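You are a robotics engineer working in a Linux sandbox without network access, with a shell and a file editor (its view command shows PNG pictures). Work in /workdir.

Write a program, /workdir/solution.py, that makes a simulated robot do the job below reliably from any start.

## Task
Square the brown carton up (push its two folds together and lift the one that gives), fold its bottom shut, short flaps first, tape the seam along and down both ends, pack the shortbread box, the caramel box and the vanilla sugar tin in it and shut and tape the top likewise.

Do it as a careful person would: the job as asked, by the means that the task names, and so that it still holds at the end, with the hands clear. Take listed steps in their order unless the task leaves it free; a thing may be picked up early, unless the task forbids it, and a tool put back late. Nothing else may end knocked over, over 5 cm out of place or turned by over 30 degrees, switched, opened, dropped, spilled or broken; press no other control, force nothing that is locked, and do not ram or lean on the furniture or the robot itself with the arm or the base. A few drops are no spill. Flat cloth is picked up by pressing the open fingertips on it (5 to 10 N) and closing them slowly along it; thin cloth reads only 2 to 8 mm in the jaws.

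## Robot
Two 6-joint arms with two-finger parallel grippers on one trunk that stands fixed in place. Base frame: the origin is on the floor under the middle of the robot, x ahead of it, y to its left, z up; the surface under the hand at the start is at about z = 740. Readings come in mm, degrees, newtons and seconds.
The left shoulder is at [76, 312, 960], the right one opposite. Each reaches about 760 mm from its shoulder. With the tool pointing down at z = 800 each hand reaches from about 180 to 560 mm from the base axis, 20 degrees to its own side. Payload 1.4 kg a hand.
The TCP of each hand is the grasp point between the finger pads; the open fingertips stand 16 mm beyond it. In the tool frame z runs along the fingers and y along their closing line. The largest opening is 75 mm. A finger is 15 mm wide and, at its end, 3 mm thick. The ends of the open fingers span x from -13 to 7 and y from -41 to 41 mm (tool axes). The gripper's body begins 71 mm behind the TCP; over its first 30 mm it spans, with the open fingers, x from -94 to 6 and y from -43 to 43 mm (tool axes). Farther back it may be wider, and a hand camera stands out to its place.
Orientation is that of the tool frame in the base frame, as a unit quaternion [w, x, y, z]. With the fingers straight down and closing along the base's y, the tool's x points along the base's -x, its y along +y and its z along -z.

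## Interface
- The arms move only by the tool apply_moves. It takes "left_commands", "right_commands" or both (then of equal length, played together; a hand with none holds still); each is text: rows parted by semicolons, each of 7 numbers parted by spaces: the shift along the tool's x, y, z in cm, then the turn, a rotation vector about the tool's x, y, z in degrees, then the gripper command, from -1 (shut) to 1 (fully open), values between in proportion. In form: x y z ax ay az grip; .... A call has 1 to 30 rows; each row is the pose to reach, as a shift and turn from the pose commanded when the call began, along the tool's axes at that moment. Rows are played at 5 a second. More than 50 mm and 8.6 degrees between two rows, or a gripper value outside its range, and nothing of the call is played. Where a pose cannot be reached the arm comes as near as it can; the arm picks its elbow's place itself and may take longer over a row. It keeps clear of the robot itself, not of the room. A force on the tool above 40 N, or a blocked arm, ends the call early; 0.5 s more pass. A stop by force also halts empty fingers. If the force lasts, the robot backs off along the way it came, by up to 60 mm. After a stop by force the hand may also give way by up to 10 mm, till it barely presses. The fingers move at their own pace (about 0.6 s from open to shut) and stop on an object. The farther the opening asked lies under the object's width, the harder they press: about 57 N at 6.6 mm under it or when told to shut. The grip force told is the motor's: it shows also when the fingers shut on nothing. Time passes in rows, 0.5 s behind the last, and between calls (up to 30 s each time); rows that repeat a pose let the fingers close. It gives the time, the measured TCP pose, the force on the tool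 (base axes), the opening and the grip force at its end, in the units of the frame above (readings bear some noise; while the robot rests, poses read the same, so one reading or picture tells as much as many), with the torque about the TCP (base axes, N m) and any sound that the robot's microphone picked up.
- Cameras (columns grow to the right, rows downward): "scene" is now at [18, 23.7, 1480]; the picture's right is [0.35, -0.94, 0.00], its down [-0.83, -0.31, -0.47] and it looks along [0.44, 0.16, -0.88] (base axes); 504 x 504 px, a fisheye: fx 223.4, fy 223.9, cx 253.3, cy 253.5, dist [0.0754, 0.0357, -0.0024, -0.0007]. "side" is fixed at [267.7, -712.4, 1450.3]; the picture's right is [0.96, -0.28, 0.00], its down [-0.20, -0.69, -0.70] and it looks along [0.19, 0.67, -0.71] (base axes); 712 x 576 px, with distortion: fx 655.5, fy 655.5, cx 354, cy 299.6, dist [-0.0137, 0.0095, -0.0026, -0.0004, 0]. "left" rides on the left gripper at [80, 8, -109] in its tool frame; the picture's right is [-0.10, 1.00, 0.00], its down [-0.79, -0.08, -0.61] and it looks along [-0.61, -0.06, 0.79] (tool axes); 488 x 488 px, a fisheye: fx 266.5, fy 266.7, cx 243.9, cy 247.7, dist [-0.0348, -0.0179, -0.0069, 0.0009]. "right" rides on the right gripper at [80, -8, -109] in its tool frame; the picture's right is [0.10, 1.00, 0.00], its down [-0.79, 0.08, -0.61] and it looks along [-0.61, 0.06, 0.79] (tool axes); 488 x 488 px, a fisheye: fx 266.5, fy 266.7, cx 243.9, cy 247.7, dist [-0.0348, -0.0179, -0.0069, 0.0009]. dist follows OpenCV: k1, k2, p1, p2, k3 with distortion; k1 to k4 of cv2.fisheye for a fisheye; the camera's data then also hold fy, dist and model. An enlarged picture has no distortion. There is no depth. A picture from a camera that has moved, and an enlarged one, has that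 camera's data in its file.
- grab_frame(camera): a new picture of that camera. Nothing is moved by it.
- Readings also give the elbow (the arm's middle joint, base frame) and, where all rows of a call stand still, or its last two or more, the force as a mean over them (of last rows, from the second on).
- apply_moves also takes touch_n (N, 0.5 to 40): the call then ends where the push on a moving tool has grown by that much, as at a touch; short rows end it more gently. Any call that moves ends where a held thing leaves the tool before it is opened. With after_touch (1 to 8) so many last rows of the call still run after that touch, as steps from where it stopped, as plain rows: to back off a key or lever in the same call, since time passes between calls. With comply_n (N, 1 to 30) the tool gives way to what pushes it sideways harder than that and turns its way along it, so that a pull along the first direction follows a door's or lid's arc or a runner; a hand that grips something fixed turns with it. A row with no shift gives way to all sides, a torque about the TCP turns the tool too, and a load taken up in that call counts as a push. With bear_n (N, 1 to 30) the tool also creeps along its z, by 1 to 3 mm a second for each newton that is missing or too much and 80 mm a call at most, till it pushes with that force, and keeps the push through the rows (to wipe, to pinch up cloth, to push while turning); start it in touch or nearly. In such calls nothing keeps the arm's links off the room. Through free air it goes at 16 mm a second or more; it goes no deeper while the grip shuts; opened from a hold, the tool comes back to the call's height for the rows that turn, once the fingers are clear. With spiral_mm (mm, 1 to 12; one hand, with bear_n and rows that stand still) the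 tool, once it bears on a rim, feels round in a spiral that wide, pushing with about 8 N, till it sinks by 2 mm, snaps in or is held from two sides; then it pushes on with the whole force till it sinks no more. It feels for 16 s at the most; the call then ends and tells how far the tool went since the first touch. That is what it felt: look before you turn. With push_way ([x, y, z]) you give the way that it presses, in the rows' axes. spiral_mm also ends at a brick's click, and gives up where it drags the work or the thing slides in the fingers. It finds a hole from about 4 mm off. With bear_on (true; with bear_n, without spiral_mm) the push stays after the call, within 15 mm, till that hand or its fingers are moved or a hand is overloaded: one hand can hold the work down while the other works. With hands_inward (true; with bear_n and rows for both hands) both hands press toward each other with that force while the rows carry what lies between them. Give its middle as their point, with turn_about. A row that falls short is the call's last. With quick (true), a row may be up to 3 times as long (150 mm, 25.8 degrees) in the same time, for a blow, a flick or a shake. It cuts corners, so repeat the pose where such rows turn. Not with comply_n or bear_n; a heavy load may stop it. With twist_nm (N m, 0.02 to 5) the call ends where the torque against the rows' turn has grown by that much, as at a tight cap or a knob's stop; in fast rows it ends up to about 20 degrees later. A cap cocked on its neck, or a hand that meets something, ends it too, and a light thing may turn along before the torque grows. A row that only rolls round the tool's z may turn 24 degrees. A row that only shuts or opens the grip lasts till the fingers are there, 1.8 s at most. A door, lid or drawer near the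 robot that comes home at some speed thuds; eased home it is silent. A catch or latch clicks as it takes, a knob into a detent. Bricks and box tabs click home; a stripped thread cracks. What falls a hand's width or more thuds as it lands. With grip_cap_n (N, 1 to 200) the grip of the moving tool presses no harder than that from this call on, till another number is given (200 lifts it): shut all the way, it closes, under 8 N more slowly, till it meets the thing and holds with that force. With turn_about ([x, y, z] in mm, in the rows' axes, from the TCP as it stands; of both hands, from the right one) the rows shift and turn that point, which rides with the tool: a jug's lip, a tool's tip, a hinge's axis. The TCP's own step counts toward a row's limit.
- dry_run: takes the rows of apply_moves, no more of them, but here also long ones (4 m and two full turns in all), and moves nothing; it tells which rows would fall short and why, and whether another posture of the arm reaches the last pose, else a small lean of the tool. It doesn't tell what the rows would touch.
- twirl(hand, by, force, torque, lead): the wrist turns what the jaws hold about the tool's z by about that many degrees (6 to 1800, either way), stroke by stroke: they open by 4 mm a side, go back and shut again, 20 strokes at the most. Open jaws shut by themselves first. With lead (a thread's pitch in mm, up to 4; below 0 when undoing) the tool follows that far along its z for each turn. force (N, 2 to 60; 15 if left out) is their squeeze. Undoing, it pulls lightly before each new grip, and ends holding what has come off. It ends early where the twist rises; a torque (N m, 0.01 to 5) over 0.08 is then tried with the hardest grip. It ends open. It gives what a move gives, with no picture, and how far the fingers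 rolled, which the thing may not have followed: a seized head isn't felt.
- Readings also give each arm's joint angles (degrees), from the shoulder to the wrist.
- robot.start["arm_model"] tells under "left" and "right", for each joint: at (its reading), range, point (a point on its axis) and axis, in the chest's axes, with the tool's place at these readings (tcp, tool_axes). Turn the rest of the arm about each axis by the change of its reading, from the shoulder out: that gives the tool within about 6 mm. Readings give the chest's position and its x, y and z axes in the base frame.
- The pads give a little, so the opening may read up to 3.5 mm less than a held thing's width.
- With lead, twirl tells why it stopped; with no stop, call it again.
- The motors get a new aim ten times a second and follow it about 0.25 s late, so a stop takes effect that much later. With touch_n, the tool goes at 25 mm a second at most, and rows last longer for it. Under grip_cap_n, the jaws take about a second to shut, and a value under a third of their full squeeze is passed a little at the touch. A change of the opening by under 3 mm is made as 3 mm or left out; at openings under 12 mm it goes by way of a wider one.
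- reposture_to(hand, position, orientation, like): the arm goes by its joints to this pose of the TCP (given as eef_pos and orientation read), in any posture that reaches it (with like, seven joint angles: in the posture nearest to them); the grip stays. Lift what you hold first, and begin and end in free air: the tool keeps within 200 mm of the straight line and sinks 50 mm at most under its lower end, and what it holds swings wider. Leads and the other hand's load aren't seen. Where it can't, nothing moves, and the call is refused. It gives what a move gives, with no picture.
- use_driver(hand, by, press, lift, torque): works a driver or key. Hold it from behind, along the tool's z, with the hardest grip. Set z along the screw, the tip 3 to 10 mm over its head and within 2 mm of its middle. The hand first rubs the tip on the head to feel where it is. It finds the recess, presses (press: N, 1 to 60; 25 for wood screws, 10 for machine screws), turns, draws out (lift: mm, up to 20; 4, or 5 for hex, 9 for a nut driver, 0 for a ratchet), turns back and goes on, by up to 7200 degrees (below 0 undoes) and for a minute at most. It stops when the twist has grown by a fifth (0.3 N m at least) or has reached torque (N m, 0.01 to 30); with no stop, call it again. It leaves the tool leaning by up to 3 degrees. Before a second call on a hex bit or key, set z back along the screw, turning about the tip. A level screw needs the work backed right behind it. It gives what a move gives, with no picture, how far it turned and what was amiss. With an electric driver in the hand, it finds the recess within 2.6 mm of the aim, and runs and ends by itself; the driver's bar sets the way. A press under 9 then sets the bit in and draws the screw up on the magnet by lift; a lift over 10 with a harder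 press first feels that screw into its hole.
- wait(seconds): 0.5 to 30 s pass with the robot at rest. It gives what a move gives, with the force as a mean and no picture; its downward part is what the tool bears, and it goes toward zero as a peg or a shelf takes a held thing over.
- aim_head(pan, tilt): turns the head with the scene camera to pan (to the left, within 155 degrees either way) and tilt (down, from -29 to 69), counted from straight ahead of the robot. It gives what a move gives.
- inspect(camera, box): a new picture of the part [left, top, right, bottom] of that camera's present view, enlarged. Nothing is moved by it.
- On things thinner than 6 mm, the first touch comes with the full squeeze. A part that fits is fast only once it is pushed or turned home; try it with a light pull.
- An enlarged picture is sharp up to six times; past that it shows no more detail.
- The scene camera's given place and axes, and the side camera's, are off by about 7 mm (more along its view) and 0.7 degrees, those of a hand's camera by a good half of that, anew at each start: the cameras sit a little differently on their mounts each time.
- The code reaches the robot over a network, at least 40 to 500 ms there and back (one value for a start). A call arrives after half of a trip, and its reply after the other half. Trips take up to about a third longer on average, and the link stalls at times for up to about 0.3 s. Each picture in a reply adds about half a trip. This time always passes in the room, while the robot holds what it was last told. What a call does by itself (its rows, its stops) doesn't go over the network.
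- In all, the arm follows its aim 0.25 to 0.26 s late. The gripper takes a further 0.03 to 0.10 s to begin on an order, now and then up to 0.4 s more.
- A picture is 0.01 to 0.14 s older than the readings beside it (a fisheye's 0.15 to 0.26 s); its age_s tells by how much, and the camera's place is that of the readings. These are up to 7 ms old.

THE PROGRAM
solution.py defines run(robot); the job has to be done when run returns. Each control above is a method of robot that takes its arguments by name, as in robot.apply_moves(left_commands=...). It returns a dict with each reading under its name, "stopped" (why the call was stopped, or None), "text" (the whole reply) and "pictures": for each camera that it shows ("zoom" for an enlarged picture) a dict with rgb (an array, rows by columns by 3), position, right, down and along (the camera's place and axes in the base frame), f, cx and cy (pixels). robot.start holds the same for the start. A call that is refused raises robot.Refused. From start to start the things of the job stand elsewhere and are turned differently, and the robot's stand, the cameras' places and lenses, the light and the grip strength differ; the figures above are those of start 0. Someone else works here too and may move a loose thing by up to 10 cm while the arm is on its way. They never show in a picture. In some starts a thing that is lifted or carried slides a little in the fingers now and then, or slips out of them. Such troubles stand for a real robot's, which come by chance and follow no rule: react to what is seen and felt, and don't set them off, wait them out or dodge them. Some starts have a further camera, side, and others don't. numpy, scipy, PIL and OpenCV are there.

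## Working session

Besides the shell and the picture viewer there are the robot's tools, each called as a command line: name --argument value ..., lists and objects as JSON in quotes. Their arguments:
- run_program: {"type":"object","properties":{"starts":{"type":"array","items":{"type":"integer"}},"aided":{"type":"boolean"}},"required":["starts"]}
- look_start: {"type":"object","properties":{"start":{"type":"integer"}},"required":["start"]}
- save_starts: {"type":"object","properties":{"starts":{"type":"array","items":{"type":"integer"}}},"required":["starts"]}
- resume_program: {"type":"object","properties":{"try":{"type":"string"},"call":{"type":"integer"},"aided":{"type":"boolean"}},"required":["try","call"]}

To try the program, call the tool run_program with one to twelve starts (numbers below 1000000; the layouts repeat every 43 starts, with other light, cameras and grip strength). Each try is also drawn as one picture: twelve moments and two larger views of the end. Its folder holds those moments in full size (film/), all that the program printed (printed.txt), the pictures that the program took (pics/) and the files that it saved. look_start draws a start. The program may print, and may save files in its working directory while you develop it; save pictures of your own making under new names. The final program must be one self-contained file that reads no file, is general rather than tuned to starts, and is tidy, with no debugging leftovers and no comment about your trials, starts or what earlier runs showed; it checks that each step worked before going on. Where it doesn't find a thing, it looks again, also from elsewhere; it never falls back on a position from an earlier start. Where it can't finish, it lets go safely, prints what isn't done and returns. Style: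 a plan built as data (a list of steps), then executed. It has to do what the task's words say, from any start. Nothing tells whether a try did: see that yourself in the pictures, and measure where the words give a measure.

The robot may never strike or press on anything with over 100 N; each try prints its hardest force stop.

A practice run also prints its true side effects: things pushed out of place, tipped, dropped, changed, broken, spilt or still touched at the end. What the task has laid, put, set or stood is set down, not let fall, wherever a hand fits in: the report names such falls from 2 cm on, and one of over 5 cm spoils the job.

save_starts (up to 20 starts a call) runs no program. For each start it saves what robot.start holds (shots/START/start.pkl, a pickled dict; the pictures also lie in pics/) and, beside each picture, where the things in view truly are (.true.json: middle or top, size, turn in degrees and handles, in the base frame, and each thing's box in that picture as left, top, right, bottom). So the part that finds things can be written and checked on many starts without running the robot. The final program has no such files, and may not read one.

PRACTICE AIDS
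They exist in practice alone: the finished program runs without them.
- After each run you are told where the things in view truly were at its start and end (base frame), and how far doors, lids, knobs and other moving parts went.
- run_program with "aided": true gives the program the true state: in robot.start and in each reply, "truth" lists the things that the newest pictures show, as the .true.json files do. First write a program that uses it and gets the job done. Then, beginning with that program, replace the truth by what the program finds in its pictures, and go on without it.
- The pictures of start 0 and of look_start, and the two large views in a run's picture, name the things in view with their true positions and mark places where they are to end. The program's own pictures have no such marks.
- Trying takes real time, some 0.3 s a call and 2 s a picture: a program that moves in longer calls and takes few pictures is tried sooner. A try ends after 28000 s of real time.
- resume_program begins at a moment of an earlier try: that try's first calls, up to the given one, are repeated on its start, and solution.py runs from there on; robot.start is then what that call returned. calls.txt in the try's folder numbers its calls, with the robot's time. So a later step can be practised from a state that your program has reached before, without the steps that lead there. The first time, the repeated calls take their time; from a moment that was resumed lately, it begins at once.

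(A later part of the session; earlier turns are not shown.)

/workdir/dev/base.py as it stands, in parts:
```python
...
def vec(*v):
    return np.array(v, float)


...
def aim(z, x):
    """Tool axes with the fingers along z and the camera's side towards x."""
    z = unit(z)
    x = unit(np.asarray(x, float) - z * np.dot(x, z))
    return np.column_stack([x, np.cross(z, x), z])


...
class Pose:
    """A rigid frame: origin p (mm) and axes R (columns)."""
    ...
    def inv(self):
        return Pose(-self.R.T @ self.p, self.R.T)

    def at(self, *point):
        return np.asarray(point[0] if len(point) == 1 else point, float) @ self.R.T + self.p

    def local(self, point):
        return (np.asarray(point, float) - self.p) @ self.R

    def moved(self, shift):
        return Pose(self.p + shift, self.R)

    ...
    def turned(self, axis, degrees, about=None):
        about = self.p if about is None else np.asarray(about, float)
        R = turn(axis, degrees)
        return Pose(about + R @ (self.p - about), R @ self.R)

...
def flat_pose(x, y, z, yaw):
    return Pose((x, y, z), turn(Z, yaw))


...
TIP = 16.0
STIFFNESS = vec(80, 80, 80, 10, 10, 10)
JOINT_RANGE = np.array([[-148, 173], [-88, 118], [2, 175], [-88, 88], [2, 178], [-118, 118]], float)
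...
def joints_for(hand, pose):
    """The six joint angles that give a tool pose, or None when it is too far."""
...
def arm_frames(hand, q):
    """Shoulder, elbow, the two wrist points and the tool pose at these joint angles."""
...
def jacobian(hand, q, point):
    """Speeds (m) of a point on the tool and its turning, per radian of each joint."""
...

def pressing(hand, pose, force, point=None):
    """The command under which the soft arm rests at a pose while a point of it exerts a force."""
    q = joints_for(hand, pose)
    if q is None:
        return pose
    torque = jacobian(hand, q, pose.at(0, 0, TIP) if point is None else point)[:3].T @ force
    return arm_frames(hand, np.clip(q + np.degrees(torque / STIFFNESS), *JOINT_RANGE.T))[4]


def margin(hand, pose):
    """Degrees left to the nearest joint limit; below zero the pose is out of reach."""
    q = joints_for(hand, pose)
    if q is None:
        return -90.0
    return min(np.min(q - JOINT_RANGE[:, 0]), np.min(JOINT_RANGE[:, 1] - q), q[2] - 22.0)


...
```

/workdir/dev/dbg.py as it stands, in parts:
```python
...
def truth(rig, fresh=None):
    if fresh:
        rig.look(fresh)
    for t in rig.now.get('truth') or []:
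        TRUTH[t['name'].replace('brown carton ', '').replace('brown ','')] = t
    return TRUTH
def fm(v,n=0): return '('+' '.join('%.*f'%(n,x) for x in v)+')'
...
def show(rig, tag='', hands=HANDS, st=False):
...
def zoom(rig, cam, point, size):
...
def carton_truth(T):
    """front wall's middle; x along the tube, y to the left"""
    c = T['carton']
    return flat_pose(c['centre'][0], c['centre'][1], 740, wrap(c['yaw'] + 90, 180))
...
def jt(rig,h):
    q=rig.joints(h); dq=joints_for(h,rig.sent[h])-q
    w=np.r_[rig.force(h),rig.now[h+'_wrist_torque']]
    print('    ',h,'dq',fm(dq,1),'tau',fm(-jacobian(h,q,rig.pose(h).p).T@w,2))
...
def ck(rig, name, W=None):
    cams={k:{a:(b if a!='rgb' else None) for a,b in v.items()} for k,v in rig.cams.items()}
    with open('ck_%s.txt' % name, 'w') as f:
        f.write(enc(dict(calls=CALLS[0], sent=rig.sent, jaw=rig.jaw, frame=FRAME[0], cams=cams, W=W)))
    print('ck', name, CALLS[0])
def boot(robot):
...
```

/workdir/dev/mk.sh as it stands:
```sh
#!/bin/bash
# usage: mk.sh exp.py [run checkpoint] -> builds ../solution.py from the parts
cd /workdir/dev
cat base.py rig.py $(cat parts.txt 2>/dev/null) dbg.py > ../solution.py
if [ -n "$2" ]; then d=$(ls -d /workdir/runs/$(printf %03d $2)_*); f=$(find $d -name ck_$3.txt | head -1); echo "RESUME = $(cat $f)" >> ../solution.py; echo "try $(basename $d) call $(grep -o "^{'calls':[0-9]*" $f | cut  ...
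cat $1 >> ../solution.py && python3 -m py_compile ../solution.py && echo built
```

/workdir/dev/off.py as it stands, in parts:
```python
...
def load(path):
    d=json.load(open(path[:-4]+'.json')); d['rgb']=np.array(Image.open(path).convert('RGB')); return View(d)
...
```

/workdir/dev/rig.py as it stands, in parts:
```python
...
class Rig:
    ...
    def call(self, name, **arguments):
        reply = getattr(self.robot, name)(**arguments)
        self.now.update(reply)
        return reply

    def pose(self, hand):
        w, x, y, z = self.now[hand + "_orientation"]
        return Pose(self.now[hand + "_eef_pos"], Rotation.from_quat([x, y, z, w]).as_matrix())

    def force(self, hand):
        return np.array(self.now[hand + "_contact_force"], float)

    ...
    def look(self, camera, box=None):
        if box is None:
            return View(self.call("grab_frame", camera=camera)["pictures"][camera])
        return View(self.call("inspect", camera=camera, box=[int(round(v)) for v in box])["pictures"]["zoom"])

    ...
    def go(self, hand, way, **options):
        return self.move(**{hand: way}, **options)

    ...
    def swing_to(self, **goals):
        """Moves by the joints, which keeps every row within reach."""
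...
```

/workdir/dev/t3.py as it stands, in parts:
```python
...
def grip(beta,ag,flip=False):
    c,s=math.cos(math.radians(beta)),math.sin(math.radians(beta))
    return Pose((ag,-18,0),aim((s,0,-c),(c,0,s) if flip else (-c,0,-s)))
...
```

```bash
cd /workdir/dev; cat >> dbg.py <<'E'
def gun_truth(rig):
    g=truth(rig)['red tape gun']; c=vec(*g['centre']); h=vec(*g['handles'][0])-c
    return flat_pose(*c, math.degrees(math.atan2(-h[1],-h[0]))-10.4)
def gun_err(rig,G,hand='right'):
    """true centre and handle against those that the hand implies, in the gun's axes"""
    g=truth(rig)['red tape gun']; P=rig.pose(hand)*G.inv()
    return 'gun dc%s dh%s tilt %s'%(fm(P.local(g['centre'])),fm(P.local(g['handles'][0])-vec(-93,-17,0)),g['tilt'])
def ggrip(beta,ag,flip=True,c0=0):
    c,s=math.cos(math.radians(beta)),math.sin(math.radians(beta))
    return Pose((ag,-18,c0),aim((s,0,-c),(c,0,s) if flip else (-c,0,-s)))
def gunat(S,s,z,g):
    c,n=math.cos(math.radians(g)),math.sin(math.radians(g))
    a=-vec(c,0,n); b=vec(-n,0,c); R=np.column_stack([a,b,np.cross(a,b)])
    return S*Pose(vec(s,0,z)-R@vec(143,-52,0),R)
E
cat > e.py <<'E'
def run(robot):
    rig,W=boot(robot)
    rig.call('aim_head', pan=-25, tilt=58); rig.look('scene')
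    P=gun_truth(rig); print(P, P.yaw)
    G=ggrip(15,-55,False)
    rig.grip(55,'right',rows=1)
    rig.swing_to(right=(P*G).moved(110*Z))
    rig.go('right',P*G,step=15); show(rig,'at',['right'])
    rig.grip(0,'right',rows=5); show(rig,'shut',['right']); print(gun_err(rig,G), rig.now['right_gripper_force'])
    zoom(rig,'side',P.at(-20,0,20),330)
    for dz in (10,20,40):
        rig.go('right',(P*G).moved(dz*Z),step=5,hold=2); show(rig,'up%d'%dz,['right']); print(gun_err(rig,G)); jt(rig,'right')
    zoom(rig,'side',P.at(-20,0,20),330)
    P2=P.turned(Z,62,P.at(43,6,0))
    rig.go('right',[(P.turned(Z,a,P.at(43,6,0))*G).moved(40*Z) for a in (20,40,62)]); print(gun_err(rig,G))
    rig.go('right',P2*G,step=8); show(rig,'down',['right'])
    rig.grip(55,'right'); rig.go('right',(P2*G).moved(110*Z)); 
    P=gun_truth(rig); print(P,P.yaw,'wanted',P2,P2.yaw)
    G=ggrip(25,-28)
    print('margin',margin('right',P*G),joints_for('right',P*G))
    rig.swing_to(right=(P*G).moved(100*Z))
    ck(rig,'turned',W)
    rig.go('right',P*G,step=15); show(rig,'at',['right'])
    rig.grip(0,'right',rows=5); show(rig,'shut',['right']); print(gun_err(rig,G))
    zoom(rig,'side',P.at(-20,0,20),330)
    for dz in (20,40,120):
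        rig.go('right',(P*G).moved(dz*Z),step=8,hold=2); show(rig,'up%d'%dz,['right']); print(gun_err(rig,G)); jt(rig,'right')
    zoom(rig,'side',P.at(-20,0,120),330)
    W['G']=G
    ck(rig,'gun',W)
E
./mk.sh e.py
```

```text
built
```

run_program --starts '[14]' --aided true

```text
start 14: the program ran to its end; ended at 46 s after 24 calls; force stops 0; side effects: none; picture: runs/017_start14/film.png
truly, at the start (base frame, mm): brown carton middle [395.0, -8.0, 742.0], turned -102.0 degrees; shortbread box middle [574.0, 362.0, 769.0], turned 119.0 degrees; brown carton inside top [352.0, 1.0, 818.0], turned -102.0 degrees; caramel box middle [483.0, 309.0, 766.0], turned 123.0 degrees; vanilla sugar tin middle [387.0, 264.0, 768.0], turned 127.0 degrees; brown carton back bottom flap middle [277.0, -137.0, 751.0], turned to 0.0 degrees (shut 90.0, open 0.0); brown carton front bottom flap middle [308.0, 10.0, 742.0], turned to 0.0 degrees (shut 90.0, open 0.0); brown carton left bottom flap middle [320.0, 44.0, 748.0], turned to 0.0 degrees (shut 90.0, open 0.0); brown carton back wall middle [364.0, -155.0, 751.0], turned to 178.0 degrees (shut 90.0, open 0.0); brown carton left wall middle [403.0, 26.0, 748.0], turned to 2.0 degrees (shut 90.0, open 0.0); brown carton back top flap middle [451.0, -173.0, 751.0], turned to 0.0 degrees (shut 90.0, open 0.0); sweets board middle [483.0, 309.0, 744.0], turned 123.0 degrees; brown carton front top flap middle [482.0, -27.0, 742.0], turned to 0.0 degrees (shut 90.0, open 0.0); brown carton left top flap middle [486.0, 8.0, 748.0], turned to 0.0 degrees (shut 90.0, open 0.0); red tape gun middle [395.0, -393.0, 778.0], turned 1.0 degrees; tape board middle [407.0, -396.0, 744.0], turned -94.0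 degrees
truly, at the end (base frame, mm): brown carton middle [395.0, -8.0, 742.0], turned -102.0 degrees; shortbread box middle [574.0, 362.0, 769.0], turned 119.0 degrees; brown carton inside top [352.0, 1.0, 818.0], turned -102.0 degrees; caramel box middle [483.0, 309.0, 766.0], turned 123.0 degrees; vanilla sugar tin middle [387.0, 264.0, 768.0], turned 127.0 degrees; red tape gun middle [446.0, -414.0, 778.0], turned 70.0 degrees; tape board middle [407.0, -396.0, 744.0], turned -94.0 degrees; brown carton right top flap middle [440.0, -207.0, 744.0], turned to -0.0 degrees (shut 90.0, open 0.0); brown carton right wall middle [357.0, -190.0, 744.0], turned to 2.0 degrees (shut 90.0, open 0.0); brown carton back top flap middle [451.0, -173.0, 751.0], turned to 0.0 degrees (shut 90.0, open 0.0); sweets board middle [483.0, 309.0, 744.0], turned 123.0 degrees; brown carton back wall middle [364.0, -155.0, 751.0], turned to 178.0 degrees (shut 90.0, open 0.0); brown carton left bottom flap middle [320.0, 44.0, 748.0], turned to 0.0 degrees (shut 90.0, open 0.0); brown carton right bottom flap middle [274.0, -172.0, 744.0], turned to -0.0 degrees (shut 90.0, open 0.0); brown carton front bottom flap middle [308.0, 10.0, 742.0], turned to 0.0 degrees (shut 90.0, open 0.0); brown carton left wall middle [403.0, 26.0, 748.0], turned to 2.0 degrees (shut 90.0, open 0.0)
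truly, parts that move: brown carton back bottom flap turns from 90 (shut) to 0 (open) degrees: 0 at the start, 0 to 0 on the way, 0 at the end; brown carton front bottom flap turns from 90 (shut) to 0 (open) degrees: 0 at the start, 0 to 0 on the way, 0 at the end; brown carton left bottom flap turns from 90 (shut) to 0 (open) degrees: 0 at the start, 0 to 0 on the way, 0 at the end; brown carton back wall turns from 90 (shut) to 0 (open) degrees: 178 at the start, 178 to 178 on the way, 178 at the end; brown carton left wall turns from 90 (shut) to 0 (open) degrees: 2 at the start, 2 to 2 on the way, 2 at the end; brown carton back top flap turns from 90 (shut) to 0 (open) degrees: 0 at the start, 0 to 0 on the way, 0 at the end; brown carton front top flap turns from 90 (shut) to 0 (open) degrees: 0 at the start, 0 to 0 on the way, 0 at the end; brown carton left top flap turns from 90 (shut) to 0 (open) degrees: 0 at the start, 0 to 0 on the way, 0 at the end
[395.0 -393.0 778.0 | x 1.00 0.02 0.00 | z 0.00 0.00 1.00] 1.1466905459273227
at      R(345 -413 766) d(1 -1 3) F(-1 1 2) o55.1
shut    R(347 -415 765) d(2 -2 2) F(1 -1 2) o21.9
gun dc(-1 8 -3) dh(-1 6 -2) tilt 1 57.8
up10    R(342 -412 768) d(-2 -0 -5) F(1 -1 -3) o21.9
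gun dc(-1 7 -3) dh(-1 5 -2) tilt 1
     right dq (0.1 -0.7 -0.5 0.9 -0.2 -0.1) tau (0.22 -0.63 0.00 0.35 -0.29 0.07)
up20    R(333 -409 774) d(-11 3 -8) F(1 0 -4) dr(1 2 -0) o21.9
gun dc(-1 7 -3) dh(-2 5 -2) tilt 3
     right dq (0.1 -1.1 -1.0 -0.2 -0.2 0.0) tau (-0.13 -1.01 -0.57 -0.03 -0.04 0.00)
up40    R(329 -408 793) d(-14 4 -9) F(-0 0 -4) dr(1 3 -0) o21.9
gun dc(-2 7 -3) dh(-2 4 -2) tilt 4
     right dq (-0.0 -1.2 -0.9 -1.2 -0.7 0.0) tau (0.03 -1.25 -1.05 -0.32 -0.15 -0.03)
gun dc(10 4 2) dh(10 -0 -2) tilt 4
down    R(416 -485 764) d(-1 -4 1) F(-1 0 -1) o21.9
[425.0 -422.0 778.0 | x 0.43 0.90 0.00 | z 0.00 0.00 1.00] 64.23838368815136 wanted [423.8 -427.2 778.0 | x 0.45 0.89 0.00 | z 0.00 0.00 1.00] 63.14669054592732
margin 41.860578125840746 [-38.4  48.1  93.   44.8  65.6  76.1]
ck turned 17
at      R(434 -448 805) d(2 1 41) F(-3 -3 14) dr(3 -2 -1) o54.8
shut    R(435 -438 807) d(3 9 42) F(-2 -1 14) dr(6 -2 -1)
gun dc(2 -17 -46) dh(5 -28 -36) tilt 0
up20    R(436 -439 808) d(3 9 24) F(-1 -0 7) dr(5 -2 -1)
gun dc(3 -16 -47) dh(5 -28 -38) tilt 0
     right dq (0.4 1.5 0.7 -3.6 5.1 0.4) tau (0.28 2.40 0.88 -0.55 0.77 0.01)
up40    R(432 -443 807) d(-0 5 3) F(0 -1 1) dr(2 -1 0)
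gun dc(10 -18 -45) dh(12 -28 -41) tilt 0
     right dq (0.1 -0.2 -0.1 -0.7 2.0 0.4) tau (0.30 0.54 0.40 0.05 0.12 -0.01)
up120   R(432 -448 881) d(0 1 -2) F(0 0 -0)
gun dc(14 -16 -118) dh(16 -27 -117) tilt 0
     right dq (0.0 -0.5 -0.0 0.0 0.4 0.1) tau (-0.05 -0.13 -0.07 0.03 0.01 0.01)
ck gun 24
```

```bash
cd /workdir/dev; ./sheet.py last 1: 2 640
```

```text
/workdir/runs/017_start14 4 (1280, 1036)
```

View /tmp/a.png

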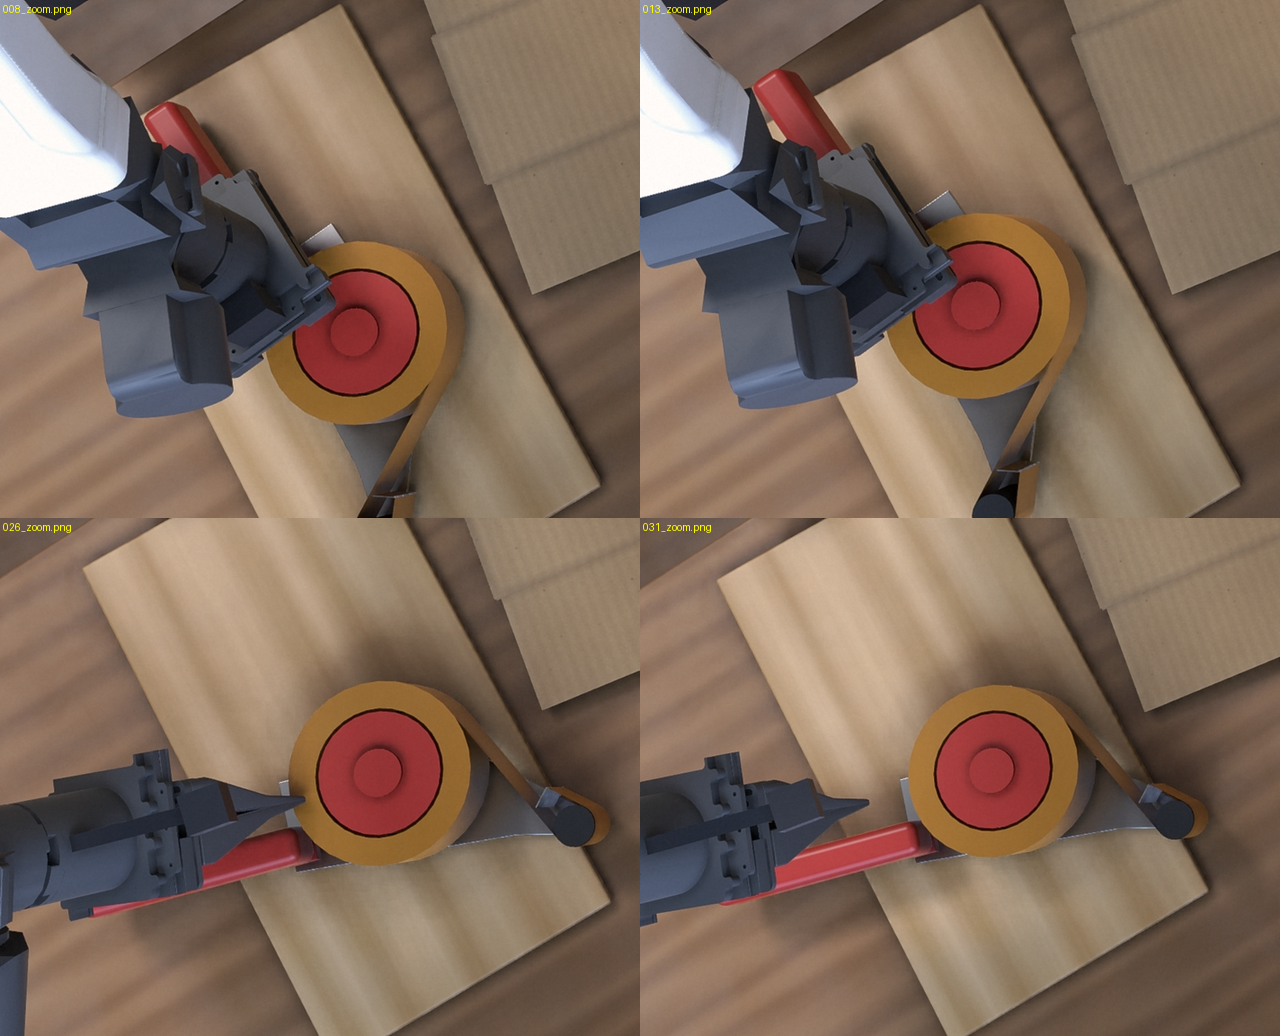

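```bash
cd /workdir/dev; cat > e.py <<'E'
def run(robot):
    rig,W=boot(robot)
    rig.look('scene')
    P=gun_truth(rig)
    G=ggrip(25,-45)
    rig.go('right',(P*G).moved(80*Z))
    rig.go('right',P*G,step=15); show(rig,'at',['right'])
    rig.grip(0,'right',rows=5); show(rig,'shut',['right']); print(gun_err(rig,G))
    for dz in (40,140):
        rig.go('right',(P*G).moved(dz*Z),step=8,hold=2); show(rig,'up%d'%dz,['right']); print(gun_err(rig,G)); jt(rig,'right')
    zoom(rig,'side',P.at(-20,0,120),400)
    W['G']=G
    C=carton_truth(truth(rig)); W['C']=C
    S=flat_pose(*C.at(0,-100,0)[:2],753,130); W['S']=S
    for g in (30,50,70,90): print(g,joints_for('right',gunat(S,0,11,g)*G))
    rig.swing_to(right=gunat(S,-60,200,50)*G); rig.look('scene'); show(rig,'',['right']); print(gun_err(rig,G))
    rig.grip(40,'left',rows=1)
    L=Pose(C.at(70,60,13+16),aim((0.2,-0.4,-1),-X))
    rig.swing_to(left=L.moved(80*Z))
    rig.go('left',pressing('left',L,-10*Z),step=10); show(rig,'',['left'])
    rig.go('right',gunat(S,-60,50,50)*G,hold=2); show(rig,'',['right']); print(gun_err(rig,G))
    ck(rig,'above',W)
    zoom(rig,'side',S.at(0,0,40),330)
    zoom(rig,'scene',S.at(0,0,40),330)
E
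./mk.sh e.py 17 turned
```

```text
try 017_start14 call 17
built
```

resume_program --try "017_start14" --call 17 --aided true

```text
start 14: the program ran to its end; ended at 64 s after 16 calls; force stops 0; side effects: parcel left is still touched; parcel gun is still touched; picture: runs/018_start14/film.png
truly, at the start (base frame, mm): brown carton middle [395.0, -8.0, 742.0], turned -102.0 degrees; shortbread box middle [574.0, 362.0, 769.0], turned 119.0 degrees; brown carton inside top [352.0, 1.0, 818.0], turned -102.0 degrees; caramel box middle [483.0, 309.0, 766.0], turned 123.0 degrees; vanilla sugar tin middle [387.0, 264.0, 768.0], turned 127.0 degrees; brown carton back bottom flap middle [277.0, -137.0, 751.0], turned to 0.0 degrees (shut 90.0, open 0.0); brown carton front bottom flap middle [308.0, 10.0, 742.0], turned to 0.0 degrees (shut 90.0, open 0.0); brown carton left bottom flap middle [320.0, 44.0, 748.0], turned to 0.0 degrees (shut 90.0, open 0.0); brown carton back wall middle [364.0, -155.0, 751.0], turned to 178.0 degrees (shut 90.0, open 0.0); brown carton left wall middle [403.0, 26.0, 748.0], turned to 2.0 degrees (shut 90.0, open 0.0); brown carton back top flap middle [451.0, -173.0, 751.0], turned to 0.0 degrees (shut 90.0, open 0.0); sweets board middle [483.0, 309.0, 744.0], turned 123.0 degrees; brown carton front top flap middle [482.0, -27.0, 742.0], turned to 0.0 degrees (shut 90.0, open 0.0); brown carton left top flap middle [486.0, 8.0, 748.0], turned to 0.0 degrees (shut 90.0, open 0.0); red tape gun middle [395.0, -393.0, 778.0], turned 1.0 degrees; tape board middle [407.0, -396.0, 744.0], turned -94.0 degrees
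truly, at the end (base frame, mm): brown carton middle [395.0, -8.0, 742.0], turned -102.0 degrees; shortbread box middle [574.0, 362.0, 769.0], turned 119.0 degrees; brown carton inside top [352.0, 1.0, 819.0], turned -102.0 degrees; caramel box middle [483.0, 309.0, 766.0], turned 123.0 degrees; vanilla sugar tin middle [387.0, 264.0, 768.0], turned 127.0 degrees; red tape gun middle [369.0, -120.0, 918.0], turned -62.0 degrees; brown carton left top flap middle [486.0, 8.0, 748.0], turned to 0.0 degrees (shut 90.0, open 0.0); brown carton left wall middle [403.0, 26.0, 748.0], turned to 2.0 degrees (shut 90.0, open 0.0); brown carton front top flap middle [482.0, -27.0, 742.0], turned to 0.1 degrees (shut 90.0, open 0.0); brown carton left bottom flap middle [320.0, 44.0, 748.0], turned to 0.0 degrees (shut 90.0, open 0.0); brown carton front bottom flap middle [309.0, 10.0, 742.0], turned to 0.0 degrees (shut 90.0, open 0.0); brown carton back wall middle [364.0, -155.0, 751.0], turned to 178.0 degrees (shut 90.0, open 0.0); brown carton back bottom flap middle [277.0, -137.0, 751.0], turned to 0.0 degrees (shut 90.0, open 0.0); brown carton back top flap middle [451.0, -173.0, 751.0], turned to 0.0 degrees (shut 90.0, open 0.0); sweets board middle [483.0, 309.0, 744.0], turned 123.0 degrees; carton leaflet middle [727.0, -74.0, 873.0], turned -88.0 degrees
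truly, parts that move: brown carton back bottom flap turns from 90 (shut) to 0 (open) degrees: 0 at the start, 0 to 0 on the way, 0 at the end; brown carton front bottom flap turns from 90 (shut) to 0 (open) degrees: 0 at the start, 0 to 0 on the way, 0 at the end; brown carton left bottom flap turns from 90 (shut) to 0 (open) degrees: 0 at the start, 0 to 0 on the way, 0 at the end; brown carton back wall turns from 90 (shut) to 0 (open) degrees: 178 at the start, 178 to 178 on the way, 178 at the end; brown carton left wall turns from 90 (shut) to 0 (open) degrees: 2 at the start, 2 to 2 on the way, 2 at the end; brown carton back top flap turns from 90 (shut) to 0 (open) degrees: 0 at the start, 0 to 0 on the way, 0 at the end; brown carton front top flap turns from 90 (shut) to 0 (open) degrees: 0 at the start, 0 to 0.1 on the way, 0.1 at the end; brown carton left top flap turns from 90 (shut) to 0 (open) degrees: 0 at the start, 0 to 0 on the way, 0 at the end
at      R(426 -466 766) d(2 -1 3) F(0 -0 -1) o54.8
shut    R(427 -465 766) d(2 -1 2) F(1 -1 1) o22.1
gun dc(0 4 -1) dh(-0 1 -2) tilt 2
up40    R(421 -468 788) d(-4 -3 -16) F(0 -0 -5) dr(-2 1 0) o21.9
gun dc(-1 4 -2) dh(-1 0 -2) tilt 4
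     right dq (-0.2 -1.1 -1.0 2.3 -2.4 -0.1) tau (0.10 -1.52 -0.60 0.38 -0.67 0.04)
up140   R(423 -471 885) d(-1 -6 -18) F(1 -0 -5) dr(-2 2 0) o21.9
gun dc(-2 4 -2) dh(-1 -0 -2) tilt 4
     right dq (-0.2 -1.4 -0.7 2.2 -2.5 -0.2) tau (0.02 -1.53 -0.63 0.48 -0.60 0.03)
30 [ 78.9  23.8 145.2 -55.1 148.6 -41.6]
50 [ 65.7  -1.4 150.2 -34.  129.6 -26.3]
70 [ 44.1 -15.5 149.9 -20.4 102.1 -16.6]
90 [ 19.5 -12.6 145.4 -16.4  71.5  -9. ]
        R(360 -73 1086) d(-6 0 -26) F(2 1 -3) dr(-2 5 1) o21.9
gun dc(5 -1 -0) dh(6 -7 -8) tilt 79
        L(460 47 751) d(9 -8 37) F(-3 4 13) dr(-2 -2 0) o40.0
        R(356 -77 939) d(-10 -4 -23) F(-0 -0 -4) dr(-2 4 1) o21.9
gun dc(5 -0 2) dh(6 -6 -6) tilt 79
ck above 30
```

```bash
cd /workdir/dev; ./sheet.py last -4: 2 560
```

```text
/workdir/runs/018_start14 4 (1120, 1120)
```

View /tmp/a.png

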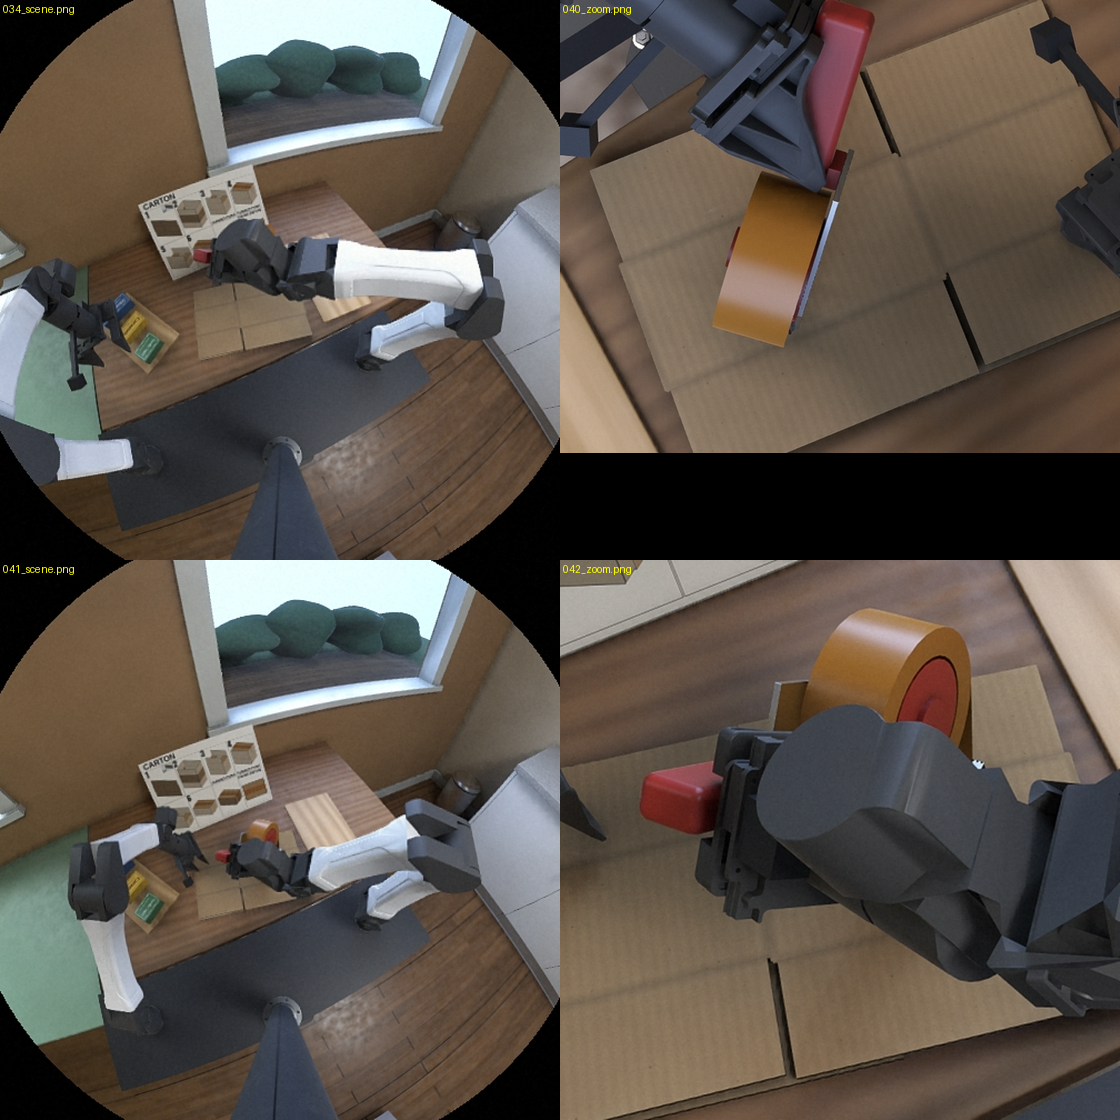

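```bash
cd /workdir/dev; python3 - <<'E'
s=open('base.py').read()
a=s.index('def pressing'); b=s.index('def margin')
s=s[:a]+'''def pressing(hand, pose, force, point=None, load=None):
    """The command under which the soft arm rests at a pose while a point of it exerts a force.

    A load is a carried weight with the point where it acts.
    """
    q = joints_for(hand, pose)
    if q is None:
        return pose
    torque = jacobian(hand, q, pose.at(0, 0, TIP) if point is None else point)[:3].T @ force
    if load is not None:
        torque += jacobian(hand, q, load[1])[2] * load[0]
    return arm_frames(hand, np.clip(q + np.degrees(torque / STIFFNESS), *JOINT_RANGE.T))[4]


'''+s[b:]
open('base.py','w').write(s)
E
cat >> dbg.py <<'E'
def gcmd(P,G,force=(0,0,0)):
    return pressing('right',P*G,np.array(force,float),P.at(143,-52,0),(4.3,P.at(35,0,0)))
def gshow(rig,S,G,tag=''):
    P=rig.pose('right')*G.inv(); g=truth(rig).get('red tape gun')
    s='%-6s roller%s g%.0f F%s'%(tag,fm(S.local(P.at(143,-52,0))),math.degrees(math.atan2(-P.R[2,0],-P.R[:,0]@S.R[:,0])),fm(rig.force('right')@S.R))
    if g: s+=' dc%s dh%s t%s'%(fm(P.local(g['centre'])),fm(P.local(g['handles'][0])-vec(-93,-17,0)),g['tilt'])
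    if rig.now.get('stopped'): s += ' STOP:' + str(rig.now['stopped'])[15:75]
    for l in rig.now['text'].split('\n'):
        if 'sound' in l.lower() or 'heard' in l: s += ' '+l
    print(s)
E
cat > e.py <<'E'
def run(robot):
    rig,W=boot(robot); G,C,S=W['G'],W['C'],W['S']; e=S.R[:,0]
    rig.go('left',rig.pose('left').moved(40*Z))
    L=Pose(C.at(70,40,13+16),aim((0.1,-0.45,-1),(-0.35,1,0)))
    rig.swing_to(left=L.moved(30*Z))
    rig.go('left',pressing('left',L,-10*Z),step=10); show(rig,'',['left'])
    def go(s,z,g,f=0,t=0,**k): rig.go('right',gcmd(gunat(S,s,z,g),G,-f*Z+t*e),**k)
    def pic(s): zoom(rig,'left',S.at(s,0,30),240)
    go(-90,45,55,hold=2); rig.look('scene'); gshow(rig,S,G,'above'); pic(-70)
    go(-90,11,55,step=4); gshow(rig,S,G,'11')
    go(-90,11,55,3,step=4); gshow(rig,S,G,'3N')
    go(-90,11,55,7,step=4); gshow(rig,S,G,'7N'); pic(-70)
    for s in (-60,-30,0,30):
        go(s,11,55,7,step=6); gshow(rig,S,G,'%d'%s)
    pic(-20)
    ck(rig,'laid',W)
    go(30,11,55,0,step=6); gshow(rig,S,G,'0N')
    go(45,35,55,0,step=6); gshow(rig,S,G,'lift'); pic(0)
    go(70,60,55,0,step=6); gshow(rig,S,G,'lift'); pic(20)
    print([k for k in truth(rig) if 'flap' not in k and 'wall' not in k])
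E
./mk.sh e.py 18 above
```

```text
try 018_start14 call 30
built
```

resume_program --try "018_start14" --call 30 --aided true

```text
start 14: the program ran to its end; ended at 95 s after 25 calls; force stops 0; side effects: parcel left top is still touched; parcel gun is still touched; picture: runs/019_start14/film.png
truly, at the start (base frame, mm): brown carton middle [395.0, -8.0, 742.0], turned -102.0 degrees; shortbread box middle [574.0, 362.0, 769.0], turned 119.0 degrees; brown carton inside top [352.0, 1.0, 818.0], turned -102.0 degrees; caramel box middle [483.0, 309.0, 766.0], turned 123.0 degrees; vanilla sugar tin middle [387.0, 264.0, 768.0], turned 127.0 degrees; brown carton back bottom flap middle [277.0, -137.0, 751.0], turned to 0.0 degrees (shut 90.0, open 0.0); brown carton front bottom flap middle [308.0, 10.0, 742.0], turned to 0.0 degrees (shut 90.0, open 0.0); brown carton left bottom flap middle [320.0, 44.0, 748.0], turned to 0.0 degrees (shut 90.0, open 0.0); brown carton back wall middle [364.0, -155.0, 751.0], turned to 178.0 degrees (shut 90.0, open 0.0); brown carton left wall middle [403.0, 26.0, 748.0], turned to 2.0 degrees (shut 90.0, open 0.0); brown carton back top flap middle [451.0, -173.0, 751.0], turned to 0.0 degrees (shut 90.0, open 0.0); sweets board middle [483.0, 309.0, 744.0], turned 123.0 degrees; brown carton front top flap middle [482.0, -27.0, 742.0], turned to 0.0 degrees (shut 90.0, open 0.0); brown carton left top flap middle [486.0, 8.0, 748.0], turned to 0.0 degrees (shut 90.0, open 0.0); red tape gun middle [395.0, -393.0, 778.0], turned 1.0 degrees; tape board middle [407.0, -396.0, 744.0], turned -94.0 degrees
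truly, at the end (base frame, mm): brown carton middle [395.0, -8.0, 742.0], turned -102.0 degrees; shortbread box middle [574.0, 362.0, 769.0], turned 119.0 degrees; brown carton inside top [351.0, 1.0, 819.0], turned -102.0 degrees; caramel box middle [483.0, 309.0, 766.0], turned 123.0 degrees; vanilla sugar tin middle [387.0, 264.0, 768.0], turned 127.0 degrees; brown carton left top flap middle [485.0, 9.0, 748.0], turned to 0.3 degrees (shut 90.0, open 0.0); red tape gun middle [311.0, -30.0, 956.0], turned -57.0 degrees; brown carton left wall middle [402.0, 26.0, 748.0], turned to 2.0 degrees (shut 90.0, open 0.0); brown carton front top flap middle [482.0, -27.0, 742.0], turned to 0.0 degrees (shut 90.0, open 0.0); brown carton left bottom flap middle [319.0, 43.0, 748.0], turned to 0.0 degrees (shut 90.0, open 0.0); brown carton front bottom flap middle [308.0, 10.0, 742.0], turned to -0.0 degrees (shut 90.0, open 0.0); brown carton back top flap middle [451.0, -173.0, 751.0], turned to 0.4 degrees (shut 90.0, open 0.0); brown carton back wall middle [364.0, -155.0, 751.0], turned to 178.0 degrees (shut 90.0, open 0.0); brown carton back bottom flap middle [277.0, -137.0, 751.0], turned to 0.0 degrees (shut 90.0, open 0.0); sweets board middle [483.0, 309.0, 744.0], turned 123.0 degrees; carton leaflet middle [727.0, -74.0, 873.0], turned -88.0 degrees
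truly, parts that move: brown carton back bottom flap turns from 90 (shut) to 0 (open) degrees: 0 at the start, 0 to 0 on the way, 0 at the end; brown carton front bottom flap turns from 90 (shut) to 0 (open) degrees: 0 at the start, 0 to 0 on the way, -0 at the end; brown carton left bottom flap turns from 90 (shut) to 0 (open) degrees: 0 at the start, 0 to 0 on the way, 0 at the end; brown carton back wall turns from 90 (shut) to 0 (open) degrees: 178 at the start, 178 to 178 on the way, 178 at the end; brown carton left wall turns from 90 (shut) to 0 (open) degrees: 2 at the start, 2 to 2 on the way, 2 at the end; brown carton back top flap turns from 90 (shut) to 0 (open) degrees: 0 at the start, 0 to 0.5 on the way, 0.4 at the end; brown carton front top flap turns from 90 (shut) to 0 (open) degrees: 0 at the start, 0 to 0.1 on the way, 0 at the end; brown carton left top flap turns from 90 (shut) to 0 (open) degrees: 0 at the start, 0 to 0.3 on the way, 0.3 at the end
        L(461 22 752) d(16 -12 35) F(-1 0 15) dr(-3 -3 0) o39.7
above  roller(-90 -2 45) g55 F(1 -1 -5) dc(6 -4 1) dh(6 -8 -6) t84
11     roller(-91 -5 17) g55 F(0 -1 -3) dc(6 -3 2) dh(7 -8 -6) t84
3N     roller(-89 -4 13) g55 F(0 0 0) dc(6 -1 2) dh(7 -6 -6) t84
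7N     roller(-87 -2 11) g55 F(1 0 4) dc(5 2 1) dh(6 -4 -7) t84
-60    roller(-65 6 9) g54 F(-0 -1 2) dc(6 4 2) dh(7 -3 -6) t83
-30    roller(-39 11 7) g54 F(-1 1 2) dc(6 7 2) dh(8 -1 -5) t82
0      roller(-9 13 5) g54 F(-1 1 1) dc(6 8 2) dh(8 0 -6) t82
30     roller(21 14 4) g53 F(-1 1 1) dc(5 9 2) dh(8 0 -6) t82
ck laid 48
0N     roller(26 2 11) g54 F(-1 -1 -5) dc(6 6 2) dh(8 -2 -5) t84
lift   roller(45 -1 33) g55 F(-1 2 -5) dc(6 7 2) dh(8 -2 -5) t85
lift   roller(69 -0 57) g55 F(-1 -0 -5) dc(7 8 0) dh(8 -1 -6) t85
['carton', 'shortbread box', 'inside', 'caramel box', 'vanilla sugar tin', 'red tape gun']
```

```bash
cd /workdir/dev; sed -i "s/^sel=/files=[f for f in files if not os.environ.get('Z') or 'zoom' in f]\nsel=/" sheet.py; Z=1 ./sheet.py last -5: 3 520
```

```text
/workdir/runs/019_start14 5 (1560, 1040)
```

View /tmp/a.png

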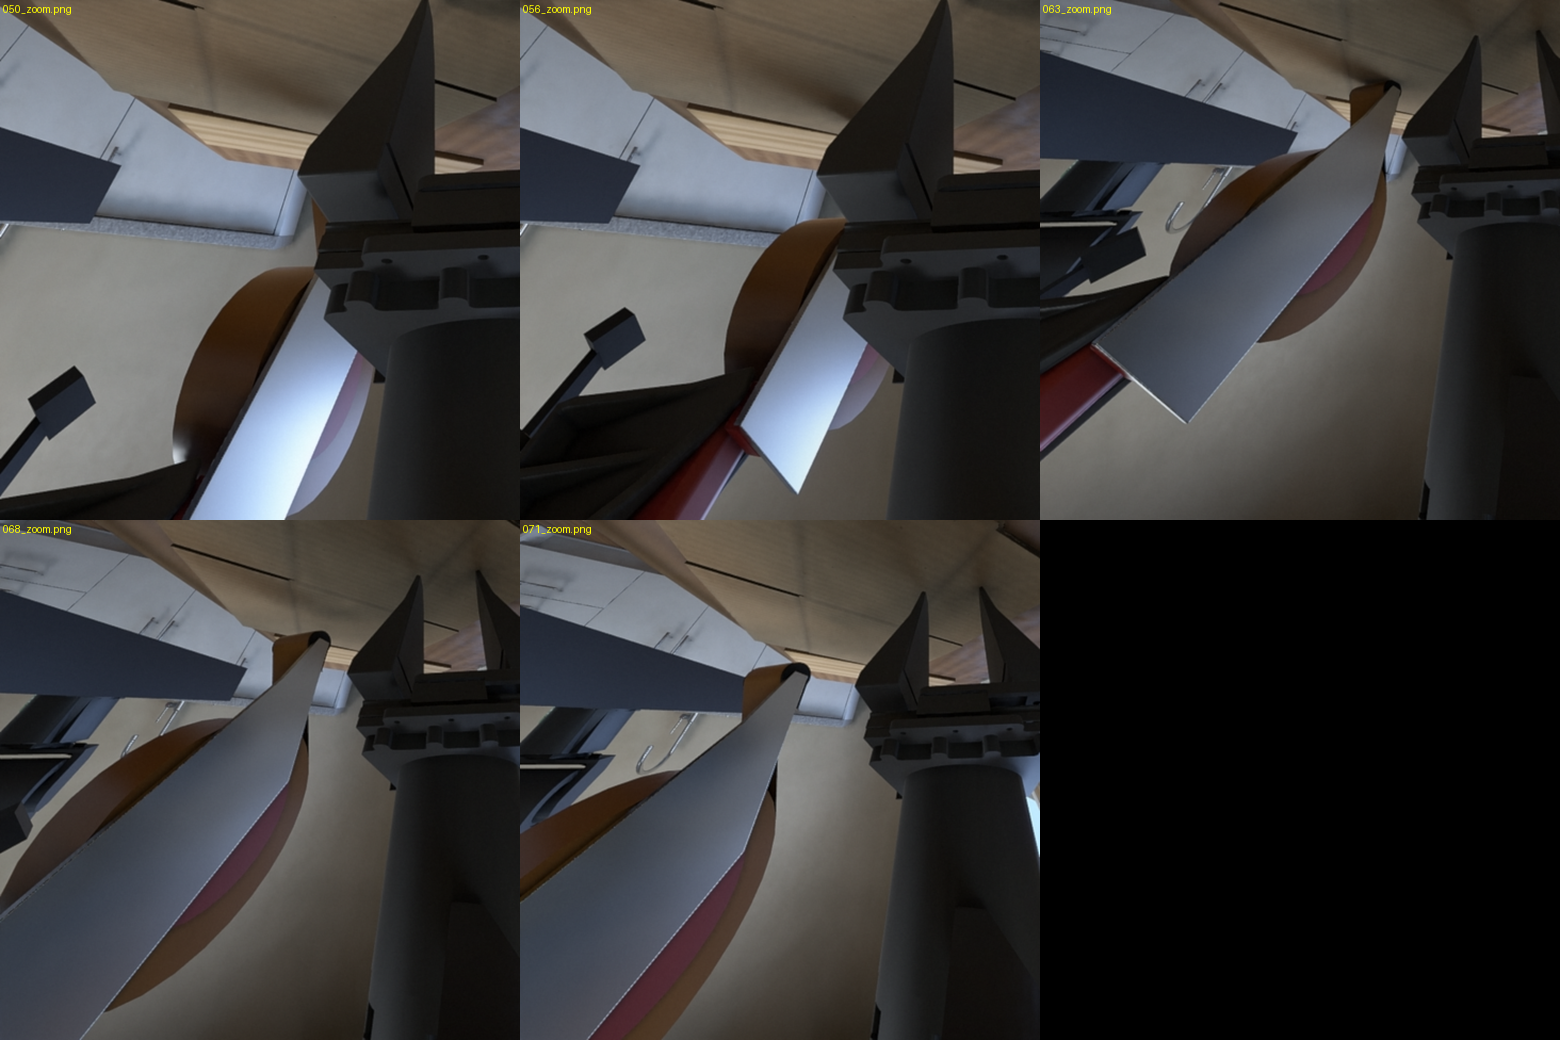

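```bash
cd /workdir/dev; cat > e.py <<'E'
def run(robot):
    rig,W=boot(robot); G,C,S=W['G'],W['C'],W['S']; e=S.R[:,0]
    def go(s,z,g,f=0,t=0,roll=0,**k):
        P=gunat(S,s,z,g); P=P.turned(e,roll,P.at(143,-52,0))
        rig.go('right',gcmd(P,G,-f*Z+t*e),**k)
    def pic(s): zoom(rig,'left',S.at(s,0,10),170)
    rig.look('scene')
    go(30,40,55)
    for roll in (6,-6):
        go(-30,40,70,roll=roll,hold=1); gshow(rig,S,G,'roll%d'%roll)
    for g,f,roll in ((90,16,0),(110,10,0),(128,8,0)):
        print(g,margin('right',gunat(S,-30,11,g)*G))
        go(-30,40,g); go(-30,11,g,f,step=5,hold=3); gshow(rig,S,G,'g%d'%g)
        go(20,11,g,f,step=5); gshow(rig,S,G,'on'); 
        go(35,35,g,0,step=6); gshow(rig,S,G,'lift'); pic(10)
E
./mk.sh e.py 19 laid
```

```text
try 019_start14 call 48
built
```

resume_program --try "019_start14" --call 48 --aided true

```text
start 14: the program ran to its end; ended at 137 s after 23 calls; force stops 0; side effects: parcel left top is still touched; parcel gun is still touched; picture: runs/020_start14/film.png
truly, at the start (base frame, mm): brown carton middle [395.0, -8.0, 742.0], turned -102.0 degrees; shortbread box middle [574.0, 362.0, 769.0], turned 119.0 degrees; brown carton inside top [352.0, 1.0, 818.0], turned -102.0 degrees; caramel box middle [483.0, 309.0, 766.0], turned 123.0 degrees; vanilla sugar tin middle [387.0, 264.0, 768.0], turned 127.0 degrees; brown carton back bottom flap middle [277.0, -137.0, 751.0], turned to 0.0 degrees (shut 90.0, open 0.0); brown carton front bottom flap middle [308.0, 10.0, 742.0], turned to 0.0 degrees (shut 90.0, open 0.0); brown carton left bottom flap middle [320.0, 44.0, 748.0], turned to 0.0 degrees (shut 90.0, open 0.0); brown carton back wall middle [364.0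, -155.0, 751.0], turned to 178.0 degrees (shut 90.0, open 0.0); brown carton left wall middle [403.0, 26.0, 748.0], turned to 2.0 degrees (shut 90.0, open 0.0); brown carton back top flap middle [451.0, -173.0, 751.0], turned to 0.0 degrees (shut 90.0, open 0.0); sweets board middle [483.0, 309.0, 744.0], turned 123.0 degrees; brown carton front top flap middle [482.0, -27.0, 742.0], turned to 0.0 degrees (shut 90.0, open 0.0); brown carton left top flap middle [486.0, 8.0, 748.0], turned to 0.0 degrees (shut 90.0, open 0.0); red tape gun middle [395.0, -393.0, 778.0], turned 1.0 degrees; tape board middle [407.0, -396.0, 744.0], turned -94.0 degrees
truly, at the end (base frame, mm): brown carton middle [395.0, -8.0, 742.0], turned -102.0 degrees; shortbread box middle [574.0, 362.0, 769.0], turned 119.0 degrees; brown carton inside top [352.0, 1.0, 819.0], turned -102.0 degrees; caramel box middle [483.0, 309.0, 766.0], turned 123.0 degrees; vanilla sugar tin middle [387.0, 264.0, 768.0], turned 127.0 degrees; brown carton left top flap middle [486.0, 8.0, 748.0], turned to 0.3 degrees (shut 90.0, open 0.0); red tape gun middle [445.0, -186.0, 864.0], turned 137.0 degrees; brown carton left wall middle [403.0, 26.0, 748.0], turned to 2.0 degrees (shut 90.0, open 0.0); brown carton front top flap middle [482.0, -27.0, 742.0], turned to 0.0 degrees (shut 90.0, open 0.0); brown carton left bottom flap middle [319.0, 43.0, 748.0], turned to 0.0 degrees (shut 90.0, open 0.0); brown carton back top flap middle [451.0, -173.0, 751.0], turned to 0.4 degrees (shut 90.0, open 0.0); brown carton front bottom flap middle [308.0, 10.0, 742.0], turned to 0.0 degrees (shut 90.0, open 0.0); brown carton back wall middle [364.0, -155.0, 751.0], turned to 178.0 degrees (shut 90.0, open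 0.0); brown carton back bottom flap middle [278.0, -137.0, 751.0], turned to 0.0 degrees (shut 90.0, open 0.0); tape board middle [407.0, -396.0, 744.0], turned -94.0 degrees; sweets board middle [483.0, 309.0, 744.0], turned 123.0 degrees
truly, parts that move: brown carton back bottom flap turns from 90 (shut) to 0 (open) degrees: 0 at the start, 0 to 0 on the way, 0 at the end; brown carton front bottom flap turns from 90 (shut) to 0 (open) degrees: 0 at the start, 0 to 0 on the way, 0 at the end; brown carton left bottom flap turns from 90 (shut) to 0 (open) degrees: 0 at the start, 0 to 0 on the way, 0 at the end; brown carton back wall turns from 90 (shut) to 0 (open) degrees: 178 at the start, 178 to 178 on the way, 178 at the end; brown carton left wall turns from 90 (shut) to 0 (open) degrees: 2 at the start, 2 to 2 on the way, 2 at the end; brown carton back top flap turns from 90 (shut) to 0 (open) degrees: 0 at the start, 0 to 0.5 on the way, 0.4 at the end; brown carton front top flap turns from 90 (shut) to 0 (open) degrees: 0 at the start, 0 to 0.1 on the way, 0 at the end; brown carton left top flap turns from 90 (shut) to 0 (open) degrees: 0 at the start, 0 to 0.3 on the way, 0.3 at the end
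roll6  roller(-31 -5 43) g69 F(0 -0 -5) dc(6 2 2) dh(7 -2 -7) t79
roll-6 roller(-30 -4 43) g70 F(-1 -1 -4) dc(10 2 4) dh(11 -1 -5) t90
90 32.19550357007245
g90    roller(-23 10 10) g91 F(-0 1 14) dc(-1 6 0) dh(-1 6 -10) t83
on     roller(-11 2 11) g85 F(-1 0 13) dc(0 12 1) dh(1 8 -9) t83
lift   roller(34 -0 34) g90 F(0 0 -6) dc(6 9 5) dh(6 6 -8) t83
110 41.6838205872166
g110   roller(-35 3 9) g109 F(-1 2 7) dc(-2 5 -2) dh(-2 7 -11) t83
on     roller(3 -8 11) g107 F(-0 -0 5) dc(-1 8 -1) dh(-2 10 -11) t85
lift   roller(34 0 32) g110 F(-2 -1 -4) dc(1 11 1) dh(1 12 -10) t83
128 27.384208560094766
g128   roller(-42 -2 8) g125 F(-1 0 4) dc(-5 6 -5) dh(-6 8 -13) t85
on     roller(10 -4 9) g126 F(-2 -1 4) dc(-5 8 -3) dh(-5 11 -12) t86
lift   roller(35 -0 34) g128 F(-1 1 -4) dc(-4 12 -3) dh(-5 14 -11) t84
```

```bash
cd /workdir/dev; Z=1 ./sheet.py last -3: 3 480
```

```text
/workdir/runs/020_start14 3 (1440, 480)
```

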